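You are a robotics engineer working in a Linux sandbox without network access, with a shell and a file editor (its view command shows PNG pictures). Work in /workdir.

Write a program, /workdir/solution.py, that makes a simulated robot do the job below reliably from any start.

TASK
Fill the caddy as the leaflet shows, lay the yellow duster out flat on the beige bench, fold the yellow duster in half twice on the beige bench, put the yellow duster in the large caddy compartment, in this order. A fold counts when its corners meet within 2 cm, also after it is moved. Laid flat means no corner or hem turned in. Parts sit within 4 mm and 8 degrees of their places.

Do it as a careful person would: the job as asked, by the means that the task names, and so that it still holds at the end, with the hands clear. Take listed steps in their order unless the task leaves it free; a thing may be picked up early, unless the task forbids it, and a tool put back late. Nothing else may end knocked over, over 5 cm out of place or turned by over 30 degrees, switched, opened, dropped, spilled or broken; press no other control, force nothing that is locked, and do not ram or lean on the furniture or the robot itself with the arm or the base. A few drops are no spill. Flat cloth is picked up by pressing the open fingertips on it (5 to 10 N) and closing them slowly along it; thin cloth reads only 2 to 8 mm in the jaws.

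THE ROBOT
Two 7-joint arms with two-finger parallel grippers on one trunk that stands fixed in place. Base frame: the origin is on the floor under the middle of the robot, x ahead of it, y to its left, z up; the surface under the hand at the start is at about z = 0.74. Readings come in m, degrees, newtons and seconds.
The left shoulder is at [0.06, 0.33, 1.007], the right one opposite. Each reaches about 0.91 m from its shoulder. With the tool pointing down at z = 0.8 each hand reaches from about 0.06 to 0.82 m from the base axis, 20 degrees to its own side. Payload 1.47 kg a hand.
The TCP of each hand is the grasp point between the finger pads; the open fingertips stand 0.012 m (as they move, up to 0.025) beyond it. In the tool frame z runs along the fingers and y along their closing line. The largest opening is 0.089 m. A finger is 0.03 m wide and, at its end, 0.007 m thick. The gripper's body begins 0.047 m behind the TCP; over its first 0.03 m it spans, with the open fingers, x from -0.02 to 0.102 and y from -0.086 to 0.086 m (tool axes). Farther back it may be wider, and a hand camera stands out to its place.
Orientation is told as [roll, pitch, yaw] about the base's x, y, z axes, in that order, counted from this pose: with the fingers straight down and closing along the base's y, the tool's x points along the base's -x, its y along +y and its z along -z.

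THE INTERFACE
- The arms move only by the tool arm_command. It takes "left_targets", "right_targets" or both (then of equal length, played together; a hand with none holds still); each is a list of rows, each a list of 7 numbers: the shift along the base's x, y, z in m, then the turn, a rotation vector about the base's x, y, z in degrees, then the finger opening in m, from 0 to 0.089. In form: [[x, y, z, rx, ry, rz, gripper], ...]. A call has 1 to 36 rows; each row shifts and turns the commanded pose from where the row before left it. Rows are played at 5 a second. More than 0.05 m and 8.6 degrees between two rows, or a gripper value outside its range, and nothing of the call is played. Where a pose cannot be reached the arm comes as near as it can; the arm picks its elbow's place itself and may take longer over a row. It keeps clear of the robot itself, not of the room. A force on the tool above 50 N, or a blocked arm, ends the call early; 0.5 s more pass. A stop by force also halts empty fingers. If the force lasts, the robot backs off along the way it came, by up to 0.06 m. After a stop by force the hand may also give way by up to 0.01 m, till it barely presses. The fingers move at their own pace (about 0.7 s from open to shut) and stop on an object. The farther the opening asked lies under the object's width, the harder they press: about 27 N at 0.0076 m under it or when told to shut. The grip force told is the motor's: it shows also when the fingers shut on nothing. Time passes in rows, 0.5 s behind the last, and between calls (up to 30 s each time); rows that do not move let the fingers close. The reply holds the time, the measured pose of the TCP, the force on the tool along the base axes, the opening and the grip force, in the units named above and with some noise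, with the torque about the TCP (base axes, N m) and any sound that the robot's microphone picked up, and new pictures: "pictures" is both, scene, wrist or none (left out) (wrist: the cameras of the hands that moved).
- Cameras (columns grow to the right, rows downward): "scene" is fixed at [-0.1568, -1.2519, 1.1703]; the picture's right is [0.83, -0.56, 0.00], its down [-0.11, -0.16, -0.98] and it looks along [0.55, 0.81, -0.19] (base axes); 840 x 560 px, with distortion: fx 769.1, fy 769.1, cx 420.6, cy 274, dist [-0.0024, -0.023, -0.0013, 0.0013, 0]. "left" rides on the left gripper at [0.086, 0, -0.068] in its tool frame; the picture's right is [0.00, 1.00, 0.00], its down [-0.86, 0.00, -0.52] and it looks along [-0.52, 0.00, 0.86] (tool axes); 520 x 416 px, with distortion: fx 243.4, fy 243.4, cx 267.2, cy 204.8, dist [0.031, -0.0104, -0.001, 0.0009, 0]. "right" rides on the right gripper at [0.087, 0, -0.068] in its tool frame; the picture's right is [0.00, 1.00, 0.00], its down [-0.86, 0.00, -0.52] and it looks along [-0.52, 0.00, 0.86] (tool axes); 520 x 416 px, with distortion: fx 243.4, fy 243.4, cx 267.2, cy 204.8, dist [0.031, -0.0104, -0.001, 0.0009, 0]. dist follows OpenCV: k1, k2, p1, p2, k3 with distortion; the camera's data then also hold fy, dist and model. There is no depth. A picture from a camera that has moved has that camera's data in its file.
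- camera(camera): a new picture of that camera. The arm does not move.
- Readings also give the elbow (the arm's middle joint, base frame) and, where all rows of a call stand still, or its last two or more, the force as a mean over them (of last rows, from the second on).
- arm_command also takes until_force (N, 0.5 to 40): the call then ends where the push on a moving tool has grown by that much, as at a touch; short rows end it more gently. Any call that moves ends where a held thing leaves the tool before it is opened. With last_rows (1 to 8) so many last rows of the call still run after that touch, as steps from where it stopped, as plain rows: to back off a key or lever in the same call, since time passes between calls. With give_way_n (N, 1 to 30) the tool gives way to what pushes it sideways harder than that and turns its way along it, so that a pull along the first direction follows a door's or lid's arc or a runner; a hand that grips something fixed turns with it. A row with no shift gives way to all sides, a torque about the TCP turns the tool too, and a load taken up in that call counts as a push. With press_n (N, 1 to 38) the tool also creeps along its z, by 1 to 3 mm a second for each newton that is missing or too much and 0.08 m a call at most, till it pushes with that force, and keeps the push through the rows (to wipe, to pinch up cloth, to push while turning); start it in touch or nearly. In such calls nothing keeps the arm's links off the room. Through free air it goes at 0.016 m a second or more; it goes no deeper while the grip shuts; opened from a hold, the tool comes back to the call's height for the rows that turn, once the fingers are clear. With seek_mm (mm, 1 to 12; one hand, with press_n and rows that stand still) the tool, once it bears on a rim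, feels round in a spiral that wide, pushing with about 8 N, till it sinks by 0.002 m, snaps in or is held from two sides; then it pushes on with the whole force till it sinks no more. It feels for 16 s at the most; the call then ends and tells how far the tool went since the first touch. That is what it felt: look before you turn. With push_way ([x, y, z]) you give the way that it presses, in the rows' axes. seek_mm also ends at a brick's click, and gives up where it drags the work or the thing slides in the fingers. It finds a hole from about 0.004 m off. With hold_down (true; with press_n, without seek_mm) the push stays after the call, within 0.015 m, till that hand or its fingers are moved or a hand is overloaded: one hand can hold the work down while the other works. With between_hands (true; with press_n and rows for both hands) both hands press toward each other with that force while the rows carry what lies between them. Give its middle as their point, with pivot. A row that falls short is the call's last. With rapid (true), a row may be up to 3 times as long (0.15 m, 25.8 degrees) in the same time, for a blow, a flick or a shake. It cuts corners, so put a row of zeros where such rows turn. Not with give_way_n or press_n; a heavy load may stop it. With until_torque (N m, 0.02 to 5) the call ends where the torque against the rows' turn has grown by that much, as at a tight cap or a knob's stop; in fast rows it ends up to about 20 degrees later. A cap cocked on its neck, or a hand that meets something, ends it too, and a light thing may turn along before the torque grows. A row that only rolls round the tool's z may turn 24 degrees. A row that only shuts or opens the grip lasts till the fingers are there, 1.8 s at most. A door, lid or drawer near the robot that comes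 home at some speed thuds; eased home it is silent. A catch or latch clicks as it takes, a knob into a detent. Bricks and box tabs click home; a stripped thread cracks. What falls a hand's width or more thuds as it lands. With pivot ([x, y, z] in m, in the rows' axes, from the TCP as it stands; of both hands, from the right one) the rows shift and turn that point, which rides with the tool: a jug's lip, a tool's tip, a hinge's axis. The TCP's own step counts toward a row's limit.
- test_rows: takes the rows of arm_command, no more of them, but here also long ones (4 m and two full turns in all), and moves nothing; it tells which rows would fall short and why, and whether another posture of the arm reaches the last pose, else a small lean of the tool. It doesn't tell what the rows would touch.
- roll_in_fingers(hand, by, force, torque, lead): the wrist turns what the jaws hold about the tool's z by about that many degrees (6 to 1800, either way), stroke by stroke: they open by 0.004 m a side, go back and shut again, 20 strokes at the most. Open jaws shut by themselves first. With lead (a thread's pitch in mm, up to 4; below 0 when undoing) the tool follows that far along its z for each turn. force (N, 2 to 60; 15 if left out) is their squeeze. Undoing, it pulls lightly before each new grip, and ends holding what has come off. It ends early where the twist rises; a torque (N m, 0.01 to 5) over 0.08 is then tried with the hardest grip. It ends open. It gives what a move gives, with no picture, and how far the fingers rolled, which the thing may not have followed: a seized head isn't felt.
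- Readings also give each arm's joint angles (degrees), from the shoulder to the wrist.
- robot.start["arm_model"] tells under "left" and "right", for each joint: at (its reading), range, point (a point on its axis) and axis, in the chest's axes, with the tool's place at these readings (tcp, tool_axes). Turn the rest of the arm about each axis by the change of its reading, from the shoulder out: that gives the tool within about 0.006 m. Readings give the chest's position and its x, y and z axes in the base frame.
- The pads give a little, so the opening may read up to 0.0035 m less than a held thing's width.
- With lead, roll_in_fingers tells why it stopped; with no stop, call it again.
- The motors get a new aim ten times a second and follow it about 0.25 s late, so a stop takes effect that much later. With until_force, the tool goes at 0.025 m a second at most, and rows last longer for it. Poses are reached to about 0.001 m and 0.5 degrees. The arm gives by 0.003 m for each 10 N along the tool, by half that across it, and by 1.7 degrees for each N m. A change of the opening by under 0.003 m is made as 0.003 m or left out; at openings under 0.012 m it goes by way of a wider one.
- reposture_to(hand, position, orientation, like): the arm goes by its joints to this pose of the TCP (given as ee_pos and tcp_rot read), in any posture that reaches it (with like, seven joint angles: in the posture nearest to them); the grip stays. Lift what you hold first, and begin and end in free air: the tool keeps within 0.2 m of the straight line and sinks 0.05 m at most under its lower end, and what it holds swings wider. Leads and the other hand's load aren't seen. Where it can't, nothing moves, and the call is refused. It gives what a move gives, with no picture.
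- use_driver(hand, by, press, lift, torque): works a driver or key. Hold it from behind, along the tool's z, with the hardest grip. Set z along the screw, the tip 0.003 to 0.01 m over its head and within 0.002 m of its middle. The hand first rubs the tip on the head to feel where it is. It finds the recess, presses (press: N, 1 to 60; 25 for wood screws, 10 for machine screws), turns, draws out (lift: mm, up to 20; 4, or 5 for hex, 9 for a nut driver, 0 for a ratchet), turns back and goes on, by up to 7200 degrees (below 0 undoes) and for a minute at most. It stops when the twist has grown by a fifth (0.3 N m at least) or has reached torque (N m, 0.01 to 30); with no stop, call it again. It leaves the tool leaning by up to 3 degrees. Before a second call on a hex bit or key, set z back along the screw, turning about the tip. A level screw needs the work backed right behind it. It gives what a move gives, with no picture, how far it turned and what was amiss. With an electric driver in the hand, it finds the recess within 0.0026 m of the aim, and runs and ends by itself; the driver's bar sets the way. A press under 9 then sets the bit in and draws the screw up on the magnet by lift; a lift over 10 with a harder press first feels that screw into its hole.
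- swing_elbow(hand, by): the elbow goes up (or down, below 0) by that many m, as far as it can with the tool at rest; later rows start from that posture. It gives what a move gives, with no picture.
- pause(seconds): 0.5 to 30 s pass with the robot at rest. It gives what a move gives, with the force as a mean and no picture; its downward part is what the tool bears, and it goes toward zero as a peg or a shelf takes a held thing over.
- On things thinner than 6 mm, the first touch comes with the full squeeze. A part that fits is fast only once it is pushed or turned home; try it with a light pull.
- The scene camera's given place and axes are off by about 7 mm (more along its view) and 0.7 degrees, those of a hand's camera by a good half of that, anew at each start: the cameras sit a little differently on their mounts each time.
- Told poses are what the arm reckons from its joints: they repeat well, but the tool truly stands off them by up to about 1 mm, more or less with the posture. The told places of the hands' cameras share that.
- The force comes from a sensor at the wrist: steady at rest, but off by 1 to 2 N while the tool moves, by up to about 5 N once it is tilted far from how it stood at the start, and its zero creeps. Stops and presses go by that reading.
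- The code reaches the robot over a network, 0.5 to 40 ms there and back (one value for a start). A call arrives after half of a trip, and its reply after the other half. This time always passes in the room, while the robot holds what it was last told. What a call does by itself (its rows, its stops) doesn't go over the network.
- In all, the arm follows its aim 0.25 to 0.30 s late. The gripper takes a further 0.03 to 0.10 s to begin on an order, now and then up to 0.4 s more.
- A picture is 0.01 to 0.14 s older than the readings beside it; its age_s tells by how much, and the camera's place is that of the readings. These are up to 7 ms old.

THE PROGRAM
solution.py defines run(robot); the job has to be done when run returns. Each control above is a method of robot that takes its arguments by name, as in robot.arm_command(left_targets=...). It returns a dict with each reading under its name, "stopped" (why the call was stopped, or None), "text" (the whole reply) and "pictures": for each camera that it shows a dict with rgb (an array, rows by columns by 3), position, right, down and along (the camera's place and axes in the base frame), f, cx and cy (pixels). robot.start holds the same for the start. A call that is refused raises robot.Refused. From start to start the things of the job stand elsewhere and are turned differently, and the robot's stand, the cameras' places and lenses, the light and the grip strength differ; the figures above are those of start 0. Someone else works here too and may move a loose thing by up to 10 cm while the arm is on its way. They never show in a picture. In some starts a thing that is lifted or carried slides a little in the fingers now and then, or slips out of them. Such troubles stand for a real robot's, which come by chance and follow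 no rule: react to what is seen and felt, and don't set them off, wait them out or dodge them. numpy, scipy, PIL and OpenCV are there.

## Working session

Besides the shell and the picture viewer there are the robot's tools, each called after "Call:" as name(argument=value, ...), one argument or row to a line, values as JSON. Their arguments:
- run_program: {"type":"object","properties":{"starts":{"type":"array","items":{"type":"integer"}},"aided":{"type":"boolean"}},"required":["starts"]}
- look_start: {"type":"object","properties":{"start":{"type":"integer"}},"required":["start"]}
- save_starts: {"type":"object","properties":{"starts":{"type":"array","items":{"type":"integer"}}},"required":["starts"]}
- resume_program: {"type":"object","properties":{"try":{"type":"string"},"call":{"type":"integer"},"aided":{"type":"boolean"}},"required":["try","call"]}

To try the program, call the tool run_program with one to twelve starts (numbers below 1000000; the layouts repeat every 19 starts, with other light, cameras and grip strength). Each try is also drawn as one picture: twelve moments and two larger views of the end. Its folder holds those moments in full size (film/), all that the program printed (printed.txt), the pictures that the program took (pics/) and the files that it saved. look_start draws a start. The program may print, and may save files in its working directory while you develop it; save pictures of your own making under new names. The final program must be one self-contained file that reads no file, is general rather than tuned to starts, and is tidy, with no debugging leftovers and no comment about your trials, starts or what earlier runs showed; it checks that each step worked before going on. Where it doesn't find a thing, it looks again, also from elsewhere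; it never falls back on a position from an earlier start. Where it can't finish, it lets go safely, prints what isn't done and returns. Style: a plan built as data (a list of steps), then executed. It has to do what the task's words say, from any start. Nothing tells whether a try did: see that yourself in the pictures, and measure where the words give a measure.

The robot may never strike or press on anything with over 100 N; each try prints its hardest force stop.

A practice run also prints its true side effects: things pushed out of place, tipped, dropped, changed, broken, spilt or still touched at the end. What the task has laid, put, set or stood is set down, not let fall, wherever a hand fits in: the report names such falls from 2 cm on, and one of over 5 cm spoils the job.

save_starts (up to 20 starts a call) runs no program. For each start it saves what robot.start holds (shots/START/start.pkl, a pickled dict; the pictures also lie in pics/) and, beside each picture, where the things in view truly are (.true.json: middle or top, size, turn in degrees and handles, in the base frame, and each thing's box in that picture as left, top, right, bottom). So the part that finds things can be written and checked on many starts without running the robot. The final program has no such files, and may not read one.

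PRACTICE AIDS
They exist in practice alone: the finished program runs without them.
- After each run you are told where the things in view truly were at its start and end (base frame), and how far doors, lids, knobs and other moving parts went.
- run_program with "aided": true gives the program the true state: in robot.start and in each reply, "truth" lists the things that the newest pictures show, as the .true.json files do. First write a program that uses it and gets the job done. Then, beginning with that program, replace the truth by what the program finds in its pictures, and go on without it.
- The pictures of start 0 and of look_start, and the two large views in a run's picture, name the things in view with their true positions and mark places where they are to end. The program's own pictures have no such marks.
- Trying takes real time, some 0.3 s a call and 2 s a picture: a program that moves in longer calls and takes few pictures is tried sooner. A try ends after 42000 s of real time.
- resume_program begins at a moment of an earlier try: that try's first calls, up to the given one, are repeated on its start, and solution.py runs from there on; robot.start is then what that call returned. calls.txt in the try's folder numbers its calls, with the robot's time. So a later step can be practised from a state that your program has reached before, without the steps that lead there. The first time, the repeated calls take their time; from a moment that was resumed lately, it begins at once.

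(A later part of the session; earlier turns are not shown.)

View /workdir/viz/m.png

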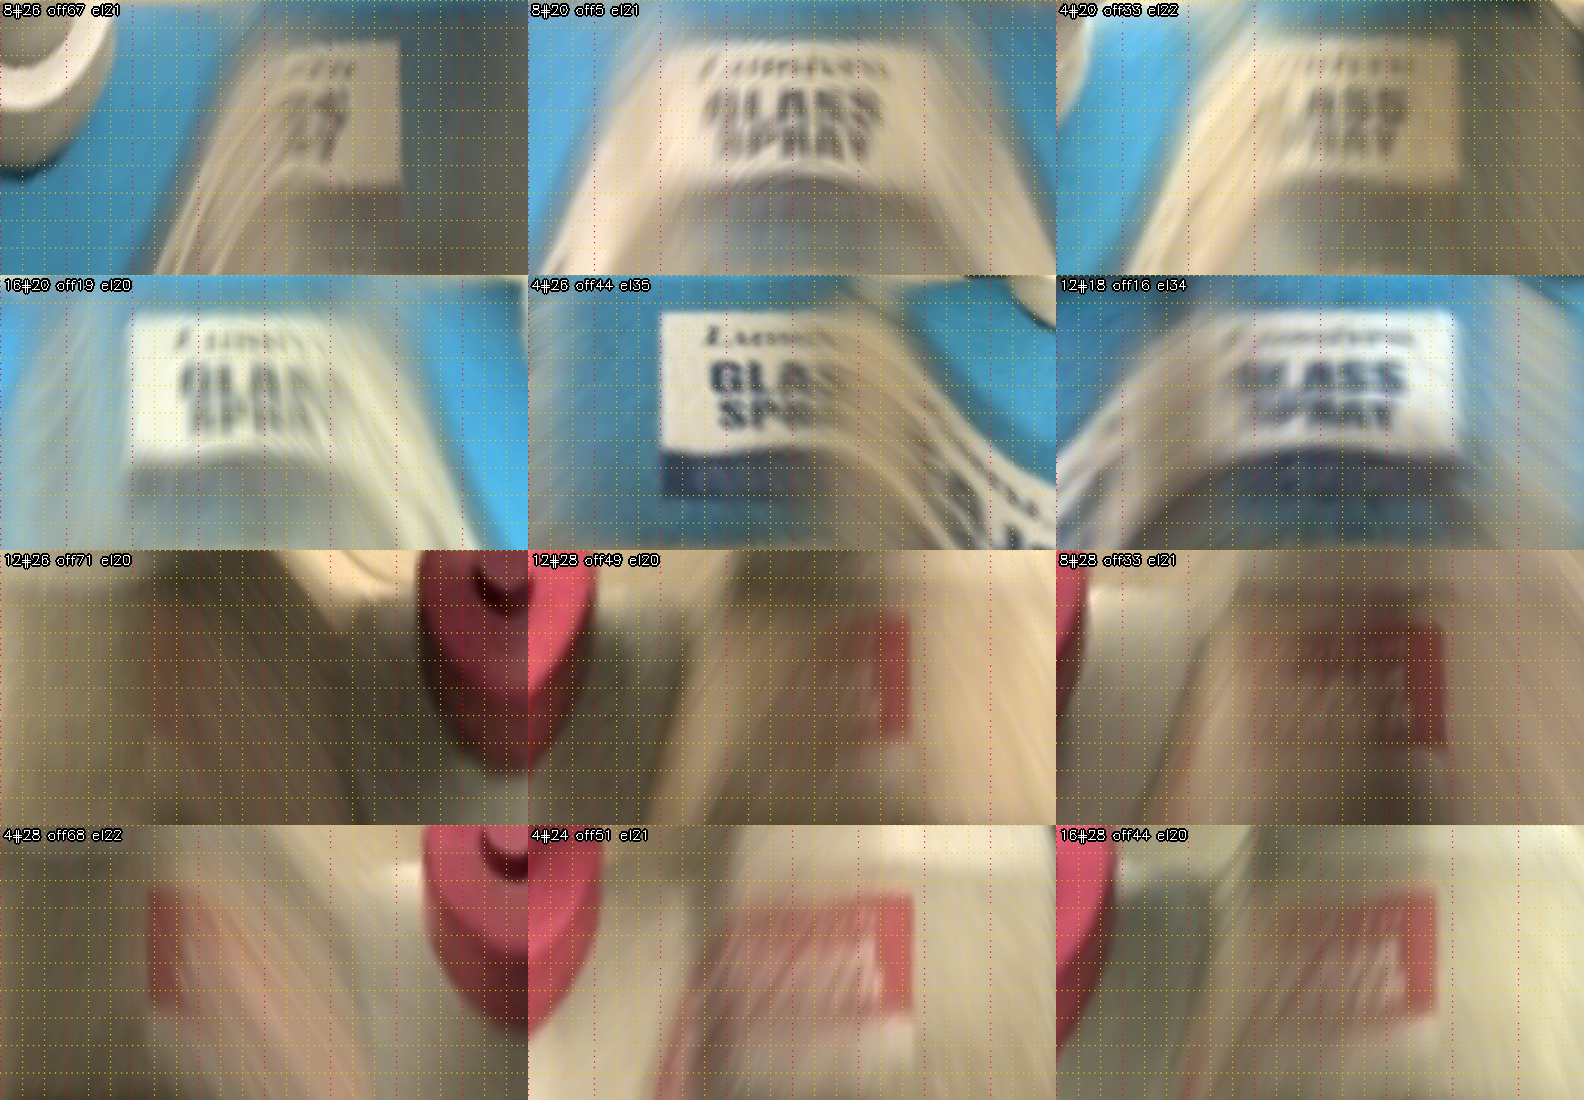

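```bash
cd /workdir; ls . src dev tools; cat src/00_head.py src/10_hands.py
```

```text
.:
dev
pics
runs
shots
solution.py
src
start0
tools
viz

dev:
e.py
explore_base.py
wrap.py
x0.py

src:
00_head.py
10_hands.py
20_view.py
30_things.py

tools:
b.sh
last.sh
layouts.py
lib.py
montage.py
shots.py
views.py
"""Fill a cleaning caddy, then spread, fold and stow a duster, with two arms and their hand cameras."""
import math
from dataclasses import dataclass

import cv2
import numpy as np
from scipy import ndimage
from scipy.optimize import least_squares
from scipy.spatial.transform import Rotation

LEFT, RIGHT = HANDS = ("left", "right")
SHOULDER = {LEFT: np.array([0.06, 0.33, 1.007]), RIGHT: np.array([0.06, -0.33, 1.007])}
TOOL_DOWN = np.diag([-1.0, 1.0, -1.0])
CAMERA_IN_TOOL = np.array([0.086, 0.0, -0.068])
CAMERA_TILT = 31.0
OPEN = 0.089
UP = np.array([0.0, 0.0, 1.0])

BENCH = 0.74
CADDY_HALF = np.array([0.103, 0.153])
CADDY_FLOOR = BENCH + 0.003
CADDY_RIM = BENCH + 0.05
CLEAR = BENCH + 0.21


class Trouble(Exception):
    """A step could not be done."""


# ---------------------------------------------------------------- geometry

def vec(*values):
    return np.array(values, float)


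def at(point, z):
    return vec(point[0], point[1], z)


def heading(degrees):
    return vec(math.cos(math.radians(degrees)), math.sin(math.radians(degrees)), 0.0)


def bearing(vector):
    return math.degrees(math.atan2(vector[1], vector[0]))


def level(vector):
    """The horizontal unit vector along the given one."""
    return at(vector, 0.0) / max(math.hypot(vector[0], vector[1]), 1e-9)


def left_of(vector):
    return vec(-vector[1], vector[0], 0.0)


def norm(vector):
    return float(np.linalg.norm(vector))


def wrap(degrees, period=360.0):
    return (degrees + period / 2) % period - period / 2


def turn(vector):
    return Rotation.from_rotvec(vector, degrees=True).as_matrix()


def tool(yaw, pitch=0.0, roll=0.0):
    """The tool's axes; the camera is on the side opposite to the yaw's heading."""
    return Rotation.from_euler("xyz", [roll, pitch, yaw], degrees=True).as_matrix() @ TOOL_DOWN


def leaning(yaw, lean):
    return turn(at(lean, 0.0)) @ tool(yaw)


def yaw_and_lean(axes):
    back = -axes[:, 2]
    lean = level(np.cross(UP, back)) * math.degrees(math.atan2(math.hypot(back[0], back[1]), back[2]))
    return bearing(-(turn(-lean) @ axes)[:, 0]), lean


def tip_length(opening):
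    """How far the fingertips stand beyond the TCP."""
    return math.sqrt(0.055 ** 2 - (opening / 2 - 0.009) ** 2) - 0.030


def box(xs, ys, zs):
    return np.array([(x, y, z) for x in xs for y in ys for z in zs], float)


def rings(*profile, count=24):
    """Points on circles about the z axis, each given by its radius and its height over the bench."""
    return np.array([heading(angle) * radius + UP * (BENCH + height)
                     for radius, height in profile for angle in np.arange(count) * 360 / count])


def gripper_blocks(opening):
    """Blocks in the tool's frame that hold the fingers, their links, the body, the wrist and the camera."""
    finger, knuckle, link = opening / 2 + 0.012, opening / 2 + 0.032, opening * 0.4 + 0.051
    return np.array([[(-0.016, 0.016), (-finger, finger), (-0.02, tip_length(opening))],
                     [(-0.016, 0.016), (-knuckle, knuckle), (-0.035, -0.01)],
                     [(-0.016, 0.016), (-link, link), (-0.1, -0.03)],
                     [(-0.03, 0.03), (-0.054, 0.054), (-0.1, -0.045)],
                     [(-0.053, 0.04), (-0.05, 0.05), (-0.2, -0.085)],
                     [(0.03, 0.108), (-0.013, 0.013), (-0.125, -0.058)]])


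def gripper_gaps(place, axes, opening, points):
    """Each point's distance from the gripper."""
    blocks, local = gripper_blocks(opening), ((points - place) @ axes)[:, None]
    beyond = np.maximum(blocks[:, :, 0] - local, local - blocks[:, :, 1])
    return (np.linalg.norm(np.maximum(beyond, 0), axis=2) + np.minimum(beyond.max(2), 0)).min(1)


@dataclass
class Pose:
    """A place and a turn on the bench."""
    x: float
    y: float
    yaw: float

    @property
    def centre(self):
        return vec(self.x, self.y, 0.0)

    def world(self, points):
        return np.asarray(points, float) @ turn(UP * self.yaw).T + self.centre

    def local(self, points):
        return (np.asarray(points, float) - self.centre) @ turn(UP * self.yaw)

    def then(self, inner):
        """The pose on the bench of something given in this one's frame."""
        return Pose(*self.world(inner.centre)[:2], self.yaw + inner.yaw)


# ---------------------------------------------------------------- moving

class Arm:
    """The joints of one arm, to choose postures with the elbow upright and to foresee reach."""

    def __init__(self, hand, model, chest):
        self.hand = hand
        self.side = 1 if hand == LEFT else -1
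        self.rest = np.array(model["at"], float)
        self.points = np.array([*model["point"], model["tcp"]], float) + chest
        self.spins = np.array(model["axis"], float)
        self.axes = np.array(model["tool_axes"], float).T

    def outward(self, place):
        return bearing(place - SHOULDER[self.hand])

    def forward(self, joints):
        """The joints' places and the TCP, the joints' axes, and the tool's axes."""
        points, spins, axes = self.points.copy(), self.spins.copy(), np.eye(3)
        for k, own in enumerate(turn(self.spins * (joints - self.rest)[:, None])):
            spins[k] = axes @ self.spins[k]
            axes = axes @ own
            points[k + 1] = points[k] + axes @ (self.points[k + 1] - self.points[k])
        return points, spins, axes @ self.axes

    def solve(self, place, axes):
        """Joint angles for the pose, well within the joints' ends, or None."""
        out = self.outward(place - 0.25 * axes[:, 2])
        wrist = (yaw_and_lean(axes)[0] - out) % 360 - 180
        joints, free = vec(-self.side * out, 10, 0, 105, 0, 65, self.side * wrist), [0, 1, 3, 4, 5, 6]
        for _ in range(25):
            points, spins, now = self.forward(joints)
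            error = np.concatenate([place - points[7], 0.3 * Rotation.from_matrix(axes @ now.T).as_rotvec()])
            if norm(error) < 5e-4:
                fine = joints[3] > 42 and joints[3] < 170 and joints[5] > 12 and abs(joints[6]) < 165
                return joints if fine and abs(joints[4]) < 90 else None
            slopes = np.hstack([np.cross(spins, points[7] - points[:7]), 0.3 * spins])[free].T
            change = np.degrees(np.linalg.solve(slopes.T @ slopes + 2e-5 * np.eye(6), slopes.T @ error))
            joints[free] += change * min(1.0, 25 / np.abs(change).max())
        return None

    def leftmost(self, joints):
        """How far the housings of the elbow and the wrist stand out along y."""
        points, spins, _ = self.forward(joints)
        return max(points[k, 1] + length * spins[k, 1] + radius * math.sqrt(max(1 - spins[k, 1] ** 2, 0))
                   for k, length, radius in ((3, 0.13, 0.045), (5, 0.088, 0.035)))


@dataclass
class Aim:
    """A waypoint of one hand; what is left out stays as it is."""
    place: np.ndarray = None
    axes: np.ndarray = None
    opening: float = None


class Hands:
    """Both arms: their latest readings, their moves and their cameras."""

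    def __init__(self, robot):
        self.robot = robot
        self.reading = robot.start
        self.arm = {hand: Arm(hand, robot.start["arm_model"][hand], robot.start["chest position"]) for hand in HANDS}
        self.opening = {hand: OPEN for hand in HANDS}
        self.mount = {hand: np.zeros(6) for hand in HANDS}
        self.wall = SHOULDER[LEFT][1] + 0.2

    def place(self, hand):
        return np.array(self.reading[hand + "_ee_pos"], float)

    def axes(self, hand):
        roll, pitch, yaw = self.reading[hand + "_tcp_rot"]
        return tool(yaw, pitch, roll)

    def force(self, hand):
        return np.array(self.reading.get(hand + "_mean force", self.reading[hand + "_wrist_force"]), float)

    def width(self, hand):
        return self.reading[hand + "_grip_width"]

    def joints(self, hand):
        return np.array(self.reading[hand + "_joint angles"], float)

    def plan(self, paths, step, spin):
        """Rows along the waypoints. The wrist turns the way that keeps the camera from facing its shoulder."""
        rows, state = {hand: [] for hand in paths}, {}
        for hand in paths:
            yaw, lean = yaw_and_lean(self.axes(hand))
            wound = self.arm[hand].outward(self.place(hand)) + 180 + self.arm[hand].side * self.joints(hand)[6]
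            state[hand] = (self.place(hand), wound + wrap(yaw - wound), lean, self.opening[hand])
        for aims in zip(*paths.values()):
            before, count = dict(state), 1
            for hand, aim in zip(paths, aims):
                place, yaw, lean, opening = state[hand]
                place = place if aim.place is None else aim.place
                if aim.axes is not None:
                    (yaw, lean), out = yaw_and_lean(aim.axes), self.arm[hand].outward(place)
                    yaw = out + (yaw - out) % 360
                state[hand] = (place, yaw, lean, opening if aim.opening is None else aim.opening)
                angle = math.hypot(yaw - before[hand][1], norm(lean - before[hand][2]))
                count = max(count, math.ceil(max(norm(place - before[hand][0]) / step, angle / spin) - 1e-6))
            for hand in paths:
                (start, yaw0, lean0, _), (place, yaw, lean, opening) = before[hand], state[hand]
                stages = [leaning(yaw0 + (yaw - yaw0) * k, lean0 + (lean - lean0) * k)
                          for k in np.linspace(0, 1, count + 1)]
                for last, following in zip(stages, stages[1:]):
                    twist = Rotation.from_matrix(following @ last.T).as_rotvec(degrees=True)
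                    rows[hand].append([float(value) for value in (*(place - start) / count, *twist, opening)])
        return rows

    def play(self, rows, **options):
        """Plays the rows; tells whether all of them were played."""
        for first in range(0, len(next(iter(rows.values()))), 36):
            part = {hand + "_targets": its_rows[first:first + 36] for hand, its_rows in rows.items()}
            self.reading = self.robot.arm_command(**part, **options)
            for hand in rows:
                self.opening[hand] = part[hand + "_targets"][-1][6]
            if self.reading["stopped"] or "out of reach" in self.reading["text"]:
                return False
        return True

    def move(self, paths, step=0.04, spin=8.0, **options):
        return self.play(self.plan(paths, step, spin), **options)

    def go(self, hand, *aims, **options):
        return self.move({hand: aims}, **options)

    def shift(self, hand, offset, **options):
        return self.go(hand, Aim(self.place(hand) + offset), **options)

    def wait(self, hands, rows=2):
        return self.move({hand: [Aim()] * rows for hand in hands})

    def grip(self, hands, opening, rows=3):
        return self.move({hand: [Aim(opening=opening)] * rows for hand in hands})

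    def settle(self, hand, place, axes, tolerance=0.0003):
        """Goes to the pose and takes out what the arm leaves of the way."""
        for _ in range(4):
            if not self.go(hand, Aim(place, axes), Aim(), step=0.02, spin=5.0):
                return False
            if norm(self.place(hand) - place) < tolerance and norm(self.axes(hand) - axes) < 0.004:
                break
        return True

    def wall_gap(self, hand, joints, opening):
        points, _, axes = self.arm[hand].forward(joints)
        corners = np.concatenate([box(*block) for block in gripper_blocks(opening)]) @ axes.T + points[7]
        return self.wall - max(self.arm[hand].leftmost(joints), corners[:, 1].max())

    def can_take(self, hand, place, axes, opening):
        joints = self.arm[hand].solve(place, axes)
        return joints is not None and self.wall_gap(hand, joints, opening) > 0

    def take_posture(self, hand, place, axes, joints):
        angles = Rotation.from_matrix(axes @ TOOL_DOWN).as_euler("xyz", degrees=True)
        try:
            self.reading = self.robot.reposture_to(hand=hand, position=place.tolist(), orientation=angles.tolist(),
                                                   like=joints.tolist())
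        except self.robot.Refused:
            self.go(hand, Aim(place, axes))

    def travel(self, hand, place, axes):
        """A long way through free air, by the joints; near the side wall the arm first swings away from it."""
        arm = self.arm[hand]
        start, goal = self.joints(hand), arm.solve(place, axes)
        if goal is None:
            raise Trouble(f"the {hand} hand cannot reach {np.round(place, 2)}")
        for swing in range(0, 50, 5):
            legs = [joints + vec(swing, 0, 0, 0, 0, 0, 0) for joints in (start, goal)]
            if all(self.wall_gap(hand, between, self.opening[hand]) > 0 for between in np.linspace(*legs, 14)[1:-1]):
                break
        for joints in legs if swing else []:
            points, _, its_axes = arm.forward(joints)
            self.take_posture(hand, points[7], its_axes, joints)
        self.take_posture(hand, place, axes, goal)

    def rise(self, hand, z):
        return self.place(hand)[2] > z - 0.005 or self.go(hand, Aim(at(self.place(hand), z)))

    def park(self, hand):
        self.rise(hand, CLEAR)
        self.travel(hand, SHOULDER[hand] + vec(0.33, 0.0, 0.05), tool(180.0))

    def look(self, hand):
        return View(self.robot.camera(camera=hand)["pictures"][hand], self.mount[hand])

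    def look_from(self, hand, eye, axes):
        """A picture with the camera at `eye`, taken at rest."""
        self.travel(hand, eye - axes @ CAMERA_IN_TOOL, axes)
        self.wait([hand], 1)
        return self.look(hand)
```

```bash
cd /workdir; cat src/20_view.py src/30_things.py; cat dev/wrap.py tools/lib.py tools/b.sh; cat /tmp/t1.py
```

```text
# ---------------------------------------------------------------- pictures

class View:
    """A hand camera's picture; `mount` corrects the camera's told place (3 in m) and axes (3 in degrees)."""

    def __init__(self, picture, mount):
        self.picture = picture
        self.mount = mount
        self.rgb = np.asarray(picture["rgb"], np.float32)
        self.focal = vec(picture["f"], picture.get("fy", picture["f"]))
        self.middle = vec(picture["cx"], picture["cy"])
        self.dist = np.asarray(picture.get("dist", np.zeros(5)), float)
        self.size = vec(self.rgb.shape[1], self.rgb.shape[0])
        self.smooth = cv2.GaussianBlur(self.rgb, (0, 0), 0.8)
        self.light = self.smooth.mean(2)
        dark = self.smooth.max(2) < 0.3 * np.percentile(self.light, 90)
        dark[:int(self.middle[1])] = False
        self.clear = 1.0 - cv2.dilate(dark.astype(np.float32), np.ones((5, 5)))

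    def frame(self, mount=None):
        mount = self.mount if mount is None else mount
        axes = np.column_stack([self.picture[key] for key in ("right", "down", "along")])
        return self.picture["position"] + axes @ mount[:3], axes @ turn(mount[3:])

    @property
    def eye(self):
        return self.frame()[0]

    def project(self, points, mount=None):
        eye, axes = self.frame(mount)
        seen = (np.asarray(points) - eye) @ axes
        depth = np.maximum(seen[..., 2], 1e-3)
        x, y = np.clip(seen[..., 0] / depth, -2, 2), np.clip(seen[..., 1] / depth, -2, 2)
        k1, k2, p1, p2, k3 = self.dist
        r2 = np.minimum(x * x + y * y, 3.0)
        gain = 1 + r2 * (k1 + r2 * (k2 + r2 * k3))
        bent = np.stack([x * gain + 2 * p1 * x * y + p2 * (r2 + 2 * x * x),
                         y * gain + 2 * p2 * x * y + p1 * (r2 + 2 * y * y)], -1)
        return bent * self.focal + self.middle

    def rays(self, pixels):
        matrix = np.array([[self.focal[0], 0, self.middle[0]], [0, self.focal[1], self.middle[1]], [0, 0, 1]])
        flat = cv2.undistortPoints(np.asarray(pixels, float).reshape(-1, 1, 2), matrix, self.dist)[:, 0]
        return np.column_stack([flat, np.ones(len(flat))]) @ self.frame()[1].T

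    def on_level(self, pixels, z):
        rays, eye = self.rays(pixels), self.eye
        return eye + rays * ((z - eye[2]) / np.minimum(rays[:, 2], -1e-3))[:, None]

    def shows(self, pixels):
        """Which pixels lie in the picture and off the dark fingers."""
        return np.all((pixels >= 1) & (pixels <= self.size - 2), -1) & (self.sample(self.clear, pixels) > 0.5)

    def share(self, colour):
        """For each pixel, from 0 to 1, how surely it has the colour."""
        return np.clip((self.smooth @ colour / (self.light + 12) - 0.1) / 0.14, 0, 1)

    def sample(self, image, pixels):
        flat = np.asarray(pixels, np.float32).reshape(-1, 2)
        padded = np.concatenate([flat, np.zeros((-len(flat) % 1000, 2), np.float32)]).reshape(-1, 1000, 2)
        values = cv2.remap(np.asarray(image, np.float32), padded, None, cv2.INTER_LINEAR)
        return values.reshape(-1, *image.shape[2:])[:len(flat)].reshape(*pixels.shape[:-1], *image.shape[2:])


def grid(centre, half, step, z):
    """Points on a level, indexed by x, then y."""
    xs = centre[0] + np.arange(-round(half[0] / step), round(half[0] / step) + 1) * step
    ys = centre[1] + np.arange(-round(half[1] / step), round(half[1] / step) + 1) * step
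    x, y = np.meshgrid(xs, ys, indexing="ij")
    return np.stack([x, y, np.full_like(x, z)], -1)


def peak(profiles):
    """Where each row of values is highest, between the samples, and how high."""
    rows = np.arange(len(profiles))
    best = np.clip(np.argmax(profiles, 1), 1, profiles.shape[1] - 2)
    low, top, high = (profiles[rows, best + k] for k in (-1, 0, 1))
    return best + np.clip((low - high) / np.minimum(2 * (low + high - 2 * top), -1e-6), -1, 1), top


# ---------------------------------------------------------------- rigid things

TEAL, PINK, BLUE = vec(-1, 0.8, 0.2), vec(0.5, -1, 0.5), vec(-0.2, -0.8, 1)
BRIGHT = vec(0.5, 0.0, 0.5)
DIVIDER_TOP = CADDY_FLOOR + 0.044


@dataclass(eq=False)
class Shape:
    """How a thing looks and what room it takes, in its own frame: x to its back, z as on the bench."""
    colour: np.ndarray
    outline: np.ndarray
    body: np.ndarray
    top: float
    round: bool = False


def shell(half_x, half_y, top):
    """Points on the walls of an upright box."""
    xs, ys = (np.linspace(-half, half, int(half / 0.005) + 2) for half in (half_x, half_y))
    zs = np.arange(top, BENCH, -0.015)
    return np.concatenate([box(xs, ys[[0, -1]], zs), box(xs[[0, -1]], ys, zs)])


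def divider(length):
    return Shape(BRIGHT, box((-0.0015, 0.0015), (-length / 2, length / 2), [DIVIDER_TOP]),
                 shell(0.0015, length / 2, DIVIDER_TOP), DIVIDER_TOP)


def bottle(colour, outline, *profile):
    heights = np.arange(profile[-1][1], 0, -0.008)
    radii = np.interp(heights, *np.transpose(profile)[::-1])
    return Shape(colour, outline, rings(*zip(radii, heights), count=16), BENCH + profile[-1][1], round=True)


CADDY = Shape(TEAL, box(*np.outer(CADDY_HALF, (-1, 1)), (BENCH, CADDY_RIM)), shell(*CADDY_HALF, CADDY_RIM), CADDY_RIM)
LONG_DIVIDER, SHORT_DIVIDER = divider(0.199), divider(0.097)
SPONGE = Shape(PINK, box((-0.015, 0.008), (-0.042, 0.042), [BENCH + 0.06]), shell(0.015, 0.042, BENCH + 0.06),
               BENCH + 0.06)
CREAM = bottle(PINK, rings((0.014, 0.113), (0.014, 0.133)),
               (0.028, 0.083), (0.014, 0.113), (0.014, 0.134), (0.004, 0.142))
SPRAY = bottle(BLUE, rings((0.023, 0.087), (0.023, 0.098), (0.013, 0.115)),
               (0.023, 0.098), (0.0135, 0.115), (0.0135, 0.134), (0.008, 0.136), (0.008, 0.152))
RACK_PLACES = (Pose(-0.0175, 0, 0), Pose(0.0175, -0.066, 0), Pose(0.0175, 0.066, 0))


def level_map(views, image_of, points):
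    """The mean over the views of an image's values at the points, and how many views show each point."""
    total, count = np.zeros(points.shape[:-1]), np.zeros(points.shape[:-1])
    for view in views:
        pixels = view.project(points)
        shown = view.shows(pixels)
        total += shown * view.sample(image_of(view), pixels)
        count += shown
    return total / np.maximum(count, 1), count


def best_match(evidence, points, inside, reach, halo, yaws):
    """The pose at which a pattern covers most evidence and its halo least, with a score of up to 1."""
    step = points[1, 0, 0] - points[0, 0, 0]
    spots, best = grid((0, 0), (reach + halo,) * 2, step, 0.0), (-1.0, None)
    for yaw in yaws:
        local = Pose(0, 0, yaw).local(spots)
        pattern = inside(local[..., 0], local[..., 1])
        around = ~pattern & (ndimage.distance_transform_edt(~pattern) * step <= halo)
        kernel = pattern / pattern.sum() - 0.7 * around / around.sum()
        score = cv2.filter2D(evidence.astype(np.float32), -1, kernel, borderType=cv2.BORDER_CONSTANT)
        index = np.unravel_index(np.argmax(score), score.shape)
        best = max(best, (float(score[index]), Pose(*points[index][:2], yaw)), key=lambda match: match[0])
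    return best


def search(shape, views, centre, half):
    """The rough pose of a coloured thing: where the views agree on its colour at the height of its widest part."""
    z, step, inside, reach, yaws = {
        CADDY: (CADDY_RIM, 0.004, lambda x, y: (abs(x) < CADDY_HALF[0]) & (abs(y) < CADDY_HALF[1]), 0.19,
                range(-40, 41, 2)),
        SPONGE: (SPONGE.top, 0.002, lambda x, y: (abs(x + 0.0035) < 0.0115) & (abs(y) < 0.042), 0.046,
                 range(-90, 90, 5)),
        CREAM: (BENCH + 0.13, 0.002, lambda x, y: np.hypot(x, y) < 0.014, 0.016, [0]),
        SPRAY: (BENCH + 0.098, 0.002, lambda x, y: np.hypot(x, y) < 0.023, 0.025, [0]),
    }[shape]
    points = grid(centre, half, step, z)
    mean, count = level_map(views, lambda view: view.share(shape.colour), points)
    evidence = mean ** 2 * np.minimum(count / min(len(views), 2), 1)
    score, pose = best_match(evidence, points, inside, reach, 0.012, yaws)
    return pose if score > 0.15 else None


def search_rack(views, centre, half):
    """The rough pose of the rack, by the bright top edges of its three dividers."""
    points = grid(centre, half, 0.0015, DIVIDER_TOP)
    mean, _ = level_map(views, lambda view: np.log(view.smooth @ BRIGHT + 10), points)
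    ridge = np.clip(mean - np.maximum(np.roll(mean, 3, 0), np.roll(mean, -3, 0)), 0, 0.3) / 0.3

    def inside(x, y):
        return np.any([(abs(x - place.x) < 0.0015) & (abs(y - place.y) < length / 2)
                       for place, length in zip(RACK_PLACES, (0.199, 0.097, 0.097))], 0)

    score, pose = best_match(ridge, points, inside, 0.12, 0.005, np.arange(-6, 6.1, 1.0))
    return pose if score > 0.12 else None


def find_edges(view, shape, pose, reach):
    """Along the shape's outline: its points, the nearest edges of its colour, their normals, and the points tried."""
    seen = pose.world(shape.outline) - view.eye
    hull = shape.outline[cv2.convexHull(np.float32(seen[:, :2] / -seen[:, 2:]), returnPoints=False)[:, 0]]
    points, along = [], []
    for start, end in zip(hull, np.roll(hull, -1, 0)):
        count = max(round(norm(end - start) / 0.003), 1)
        points += [start + (end - start) * (k + 0.5) / count for k in range(count)]
        along += [(end - start) / norm(end - start)] * count
    points = np.array(points)
    pixels = view.project(pose.world(points))
    tangents = view.project(pose.world(points + np.array(along) * 0.001)) - pixels
    tangents /= np.linalg.norm(tangents, axis=1, keepdims=True) + 1e-9
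    normals = tangents[:, ::-1] * (-1, 1)
    offsets = np.arange(-reach - 2.5, reach + 2.6, 0.5)
    strips = (pixels[:, None, None] + normals[:, None, None] * offsets[:, None, None]
              + tangents[:, None, None] * np.arange(-1.0, 1.1)[:, None])
    tried = view.shows(strips).all((1, 2))
    colours = view.sample(view.rgb, strips).mean(2)
    drop = -ndimage.gaussian_filter1d(colours @ shape.colour, 1.5, axis=1, order=1)[:, 5:-5]
    index, height = peak(drop)
    found = tried & (height > 0.017 * (colours.mean((1, 2)) + 20)) & (index > 0.5) & (index < drop.shape[1] - 1.5)
    edges = pixels + normals * (offsets[5] + index / 2)[:, None]
    return points[found], edges[found], normals[found], int(tried.sum())


def fit_outline(shape, views, pose, reach=8, slack=None):
    """Refines a pose on the edges in the views and tells which share of the outline bears it out.

    With `slack` (m, degrees) the views' camera mount is refined too, by about that much."""
    start = views[0].mount.copy()
    spread = np.repeat(slack, 3) if slack else np.ones(0)
    state = np.concatenate([[pose.x, pose.y, pose.yaw, 0.0], np.zeros(len(spread))])
    guess, unit = state.copy(), np.concatenate([[0.001, 0.001, 0.5, 0.2], spread])

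    def misses(values):
        mount = start + values[4:] if slack else start
        return np.concatenate([((view.project(Pose(*values[:3]).world(points), mount) - edges) * normals).sum(1)
                               + values[3] for view, (points, edges, normals, _) in zip(views, found)])

    def cost(values):
        doubt = np.concatenate([[0.02, 0.02, 0.01 if shape.round else 10.0, 0.3], spread])
        return np.concatenate([misses(values) * weights, (values - guess) / doubt])

    for its_reach in (reach, (reach + 2) / 2, 2, 2):
        found = [find_edges(view, shape, Pose(*state[:3]), its_reach) for view in views]
        if sum(len(points) for points, *_ in found) < 8:
            return pose, 0.0
        for width in (its_reach, its_reach / 2, its_reach / 4):
            weights = 1 / np.sqrt(1 + (misses(state) / width) ** 2)
            state = least_squares(cost, state, x_scale=unit, max_nfev=6).x
        if slack:
            views[0].mount[:] = start + state[4:]
    return Pose(*state[:3]), float((np.abs(misses(state)) < 1.2).sum() / sum(tried for *_, tried in found))


def white_side_back(views, pose):
    """The sponge's pose, turned half round if its white layer lies on the other side of the pink."""
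    turned = pose.then(Pose(-0.007, 0, 180))
    strip = box((0.0105, 0.0125), np.linspace(-0.035, 0.035, 15), [SPONGE.top])
    return max(pose, turned, key=lambda one: level_map(views, lambda view: view.rgb.min(2), one.world(strip))[0].mean())


def label_yaw(shape, views, pose):
    """The bottle's yaw, with its label at the front, and whether an edge of the label was seen."""
    angles = np.arange(-180.0, 180.0)
    out = np.array([heading(180 + angle) for angle in angles])
    if shape is SPRAY:
        radius, heights, half, colour, sign = 0.023, np.linspace(0.072, 0.08, 4), 60, BLUE, -1
    else:
        radius = ((abs(out[:, :1]) / 0.023) ** 3.2 + (abs(out[:, 1:2]) / 0.025) ** 3.2) ** (-1 / 3.2)
        heights, half, colour, sign = np.linspace(0.05, 0.064, 4), 42, PINK, 1
    surface = (out * radius)[:, None] + UP * (BENCH + heights)[:, None]
    pattern, images = np.where(abs(angles) < half, 1.0, -1.0), [view.share(colour) for view in views]
    scores, edges = [], []
    for yaw in angles:
        trial, evidence, weight = Pose(pose.x, pose.y, yaw), np.zeros(360), np.zeros(360)
        points = trial.world(surface)
        for view, image in zip(views, images):
            sight, pixels = view.eye - points[:, 0], view.project(points)
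            facing = (sight * (out @ turn(UP * yaw).T)).sum(1) / np.linalg.norm(sight, axis=1)
            its_weight = np.clip(facing - 0.1, 0, 0.4) * view.shows(pixels).all(1) / norm(sight[0]) ** 2
            evidence += its_weight * sign * (2 * view.sample(image, pixels).mean(1) - 1)
            weight += its_weight
        evidence /= np.maximum(weight, 0.5)
        scores.append(evidence @ pattern)
        edges.append(max(min(evidence[180 + side * (half - 10)], -evidence[180 + side * (half + 10)])
                         for side in (-1, 1)))
    best = int(np.argmax(ndimage.gaussian_filter1d(scores, 2.0, mode="wrap")))
    return angles[best], edges[best] > 0.3


import pickle as _pk, time as _tm, sys as _sys, traceback as _tb
np.set_printoptions(precision=4,suppress=True,linewidth=200)
_log=open('log.txt','w')
def log(*a): _log.write(' '.join(str(x) for x in a)+'\n'); _log.flush()
_print=print
def print(*a): _print(*a); log('PRINT',*a)
TRUTH={}
class _Rec:
    def __init__(s,r): s._r=r; s.start=r.start; s.Refused=r.Refused; s.n=0; s.t0=_tm.time(); s.clock=0; s.note(r.start)
    def note(s,r):
        k=0
        for t in r.get('truth') or []:
            n=t['name']
            if n=='short divider': n+=str(k); k+=1
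            TRUTH[n]=t
    def __getattr__(s,name):
        f=getattr(s._r,name)
        def call(**kw):
            r=f(**kw); s.n+=1; s.note(r); s.clock=r.get('clock',s.clock)
            fr=_sys._getframe(1); names=[]
            while fr and len(names)<3:
                n=fr.f_code.co_name
                if n not in ('play','move','go','look','shift','<module>','<lambda>','run','_run','<listcomp>','<genexpr>') and fr.f_code.co_filename==call.__code__.co_filename: names.append(n)
                fr=fr.f_back
            tag='<'.join(names)
            if name=='camera':
                p=r['pictures'][kw['camera']]
                _pk.dump({'tag':tag,'cam':kw['camera'],'truth':r.get('truth'),'reading':{k:v for k,v in getattr(s,'last',{}).items() if k not in('pictures','text')},'pic':dict(p)},open(f'v_{s.n:04d}.pkl','wb'))
                log(f'  #{s.n} camera {kw["camera"]} {tag}')
            elif name=='test_rows': log(f'  #{s.n} test {tag}',[str(v)[:110] for k,v in r.items() if 'short' in k])
            else:
                s.last=r
                hs=[h for h in HANDS if h+'_targets' in kw or kw.get('hand')==h] or HANDS
                ex=[l[:150] for l in r['text'].split('\n') if not l.startswith(('clock','left_','right_','chest')) and 'joints allow' not in l]
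                log(f'  #{s.n} {s.clock:.0f}s/{_tm.time()-s.t0:.0f} {tag}',*[f"{h[0]}:{np.array(r[h+'_ee_pos'])} {np.array(r[h+'_tcp_rot'])} F{np.array(r[h+'_wrist_force'])} T{np.array(r[h+'_torque'])} w{r[h+'_grip_width']} j{np.round(r[h+'_joint angles']).astype(int).tolist()}".replace('  ',' ') for h in hs],*ex)
            return r
        return call
_run=run
def run(robot):
    try: _run(_Rec(robot))
    except Exception: log(_tb.format_exc()); raise
import glob,sys,pickle,json
for _f in sorted(glob.glob('/workdir/src/*.py')): exec(compile(open(_f).read(),_f,'exec'))
sys.path.insert(0,'/workdir/tools')
from montage import montage
from views import load
from layouts import things as layout
np.set_printoptions(precision=4,suppress=True,linewidth=180)
def u8(rgb,gain=1.0): return np.clip(np.asarray(rgb)[...,::-1]*gain,0,255).astype(np.uint8).copy()
def show(ims,cols=3,scale=1.0,labs=None): montage(ims,cols,'/workdir/viz/m.png',scale,labs or [str(i) for i in range(len(ims))])
#!/bin/bash
# b.sh [experiment file] : development build
cd /workdir; cat src/*.py $1 dev/wrap.py > solution.py; python -m py_compile solution.py && rm -rf __pycache__
exec(open('/workdir/tools/lib.py').read())
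import time
NM={CADDY:'caddy',SPONGE:'pink sponge',CREAM:'cream cleaner bottle',SPRAY:'glass spray bottle'}
def err(p,t): return f"({(p.x-t['centre'][0])*1000:.1f},{(p.y-t['centre'][1])*1000:.1f},{wrap(p.yaw-t['yaw']-90):.1f})" if p else None
for s in (4,8,12,16):
    d=load(f'016_start{s}'); T=layout(s); m=np.zeros(6); t0=time.time()
    V=[View(d[n]['pic'],m) for n in (6,8,10,12,14,16)]
    c=search(CADDY,V[:1],(0.6,0.4),(0.35,0.4)); print(s,'coarse',err(c,T['caddy']))
    c,sup=fit_outline(CADDY,V,c,14,(0.004,0.4)); print('  caddy',err(c,T['caddy']),round(sup,2),m)
    ctr,half=vec(c.x-0.12,c.y),(0.23,0.4)
    r=search_rack(V,ctr,half); ld=r.then(RACK_PLACES[0]); f,sup=fit_outline(LONG_DIVIDER,V,ld,3); print('  long',err(ld,T['long divider']),err(f,T['long divider']),round(sup,2))
    for sh in (SPONGE,CREAM,SPRAY):
        p=search(sh,V,ctr,half); f,sup=fit_outline(sh,V,p,4); seen=''
        if sh is SPONGE: f=white_side_back(V,f)
        else: f.yaw,seen=label_yaw(sh,V,f)
        print('  ',NM[sh],err(p,T[NM[sh]]),err(f,T[NM[sh]]),round(sup,2),seen)
        if sh.round:
            W=[View(d[n]['pic'],m) for n in ((18,20,22) if sh is SPRAY else (24,26,28))]
            for w in [[v] for v in W]+[W]:
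                g,sup=fit_outline(sh,w,f,6); g.yaw,seen=label_yaw(sh,w,g); print('        ',err(g,T[NM[sh]]),round(sup,2),seen,end='')
            print()
    print('  time',time.time()-t0)
```

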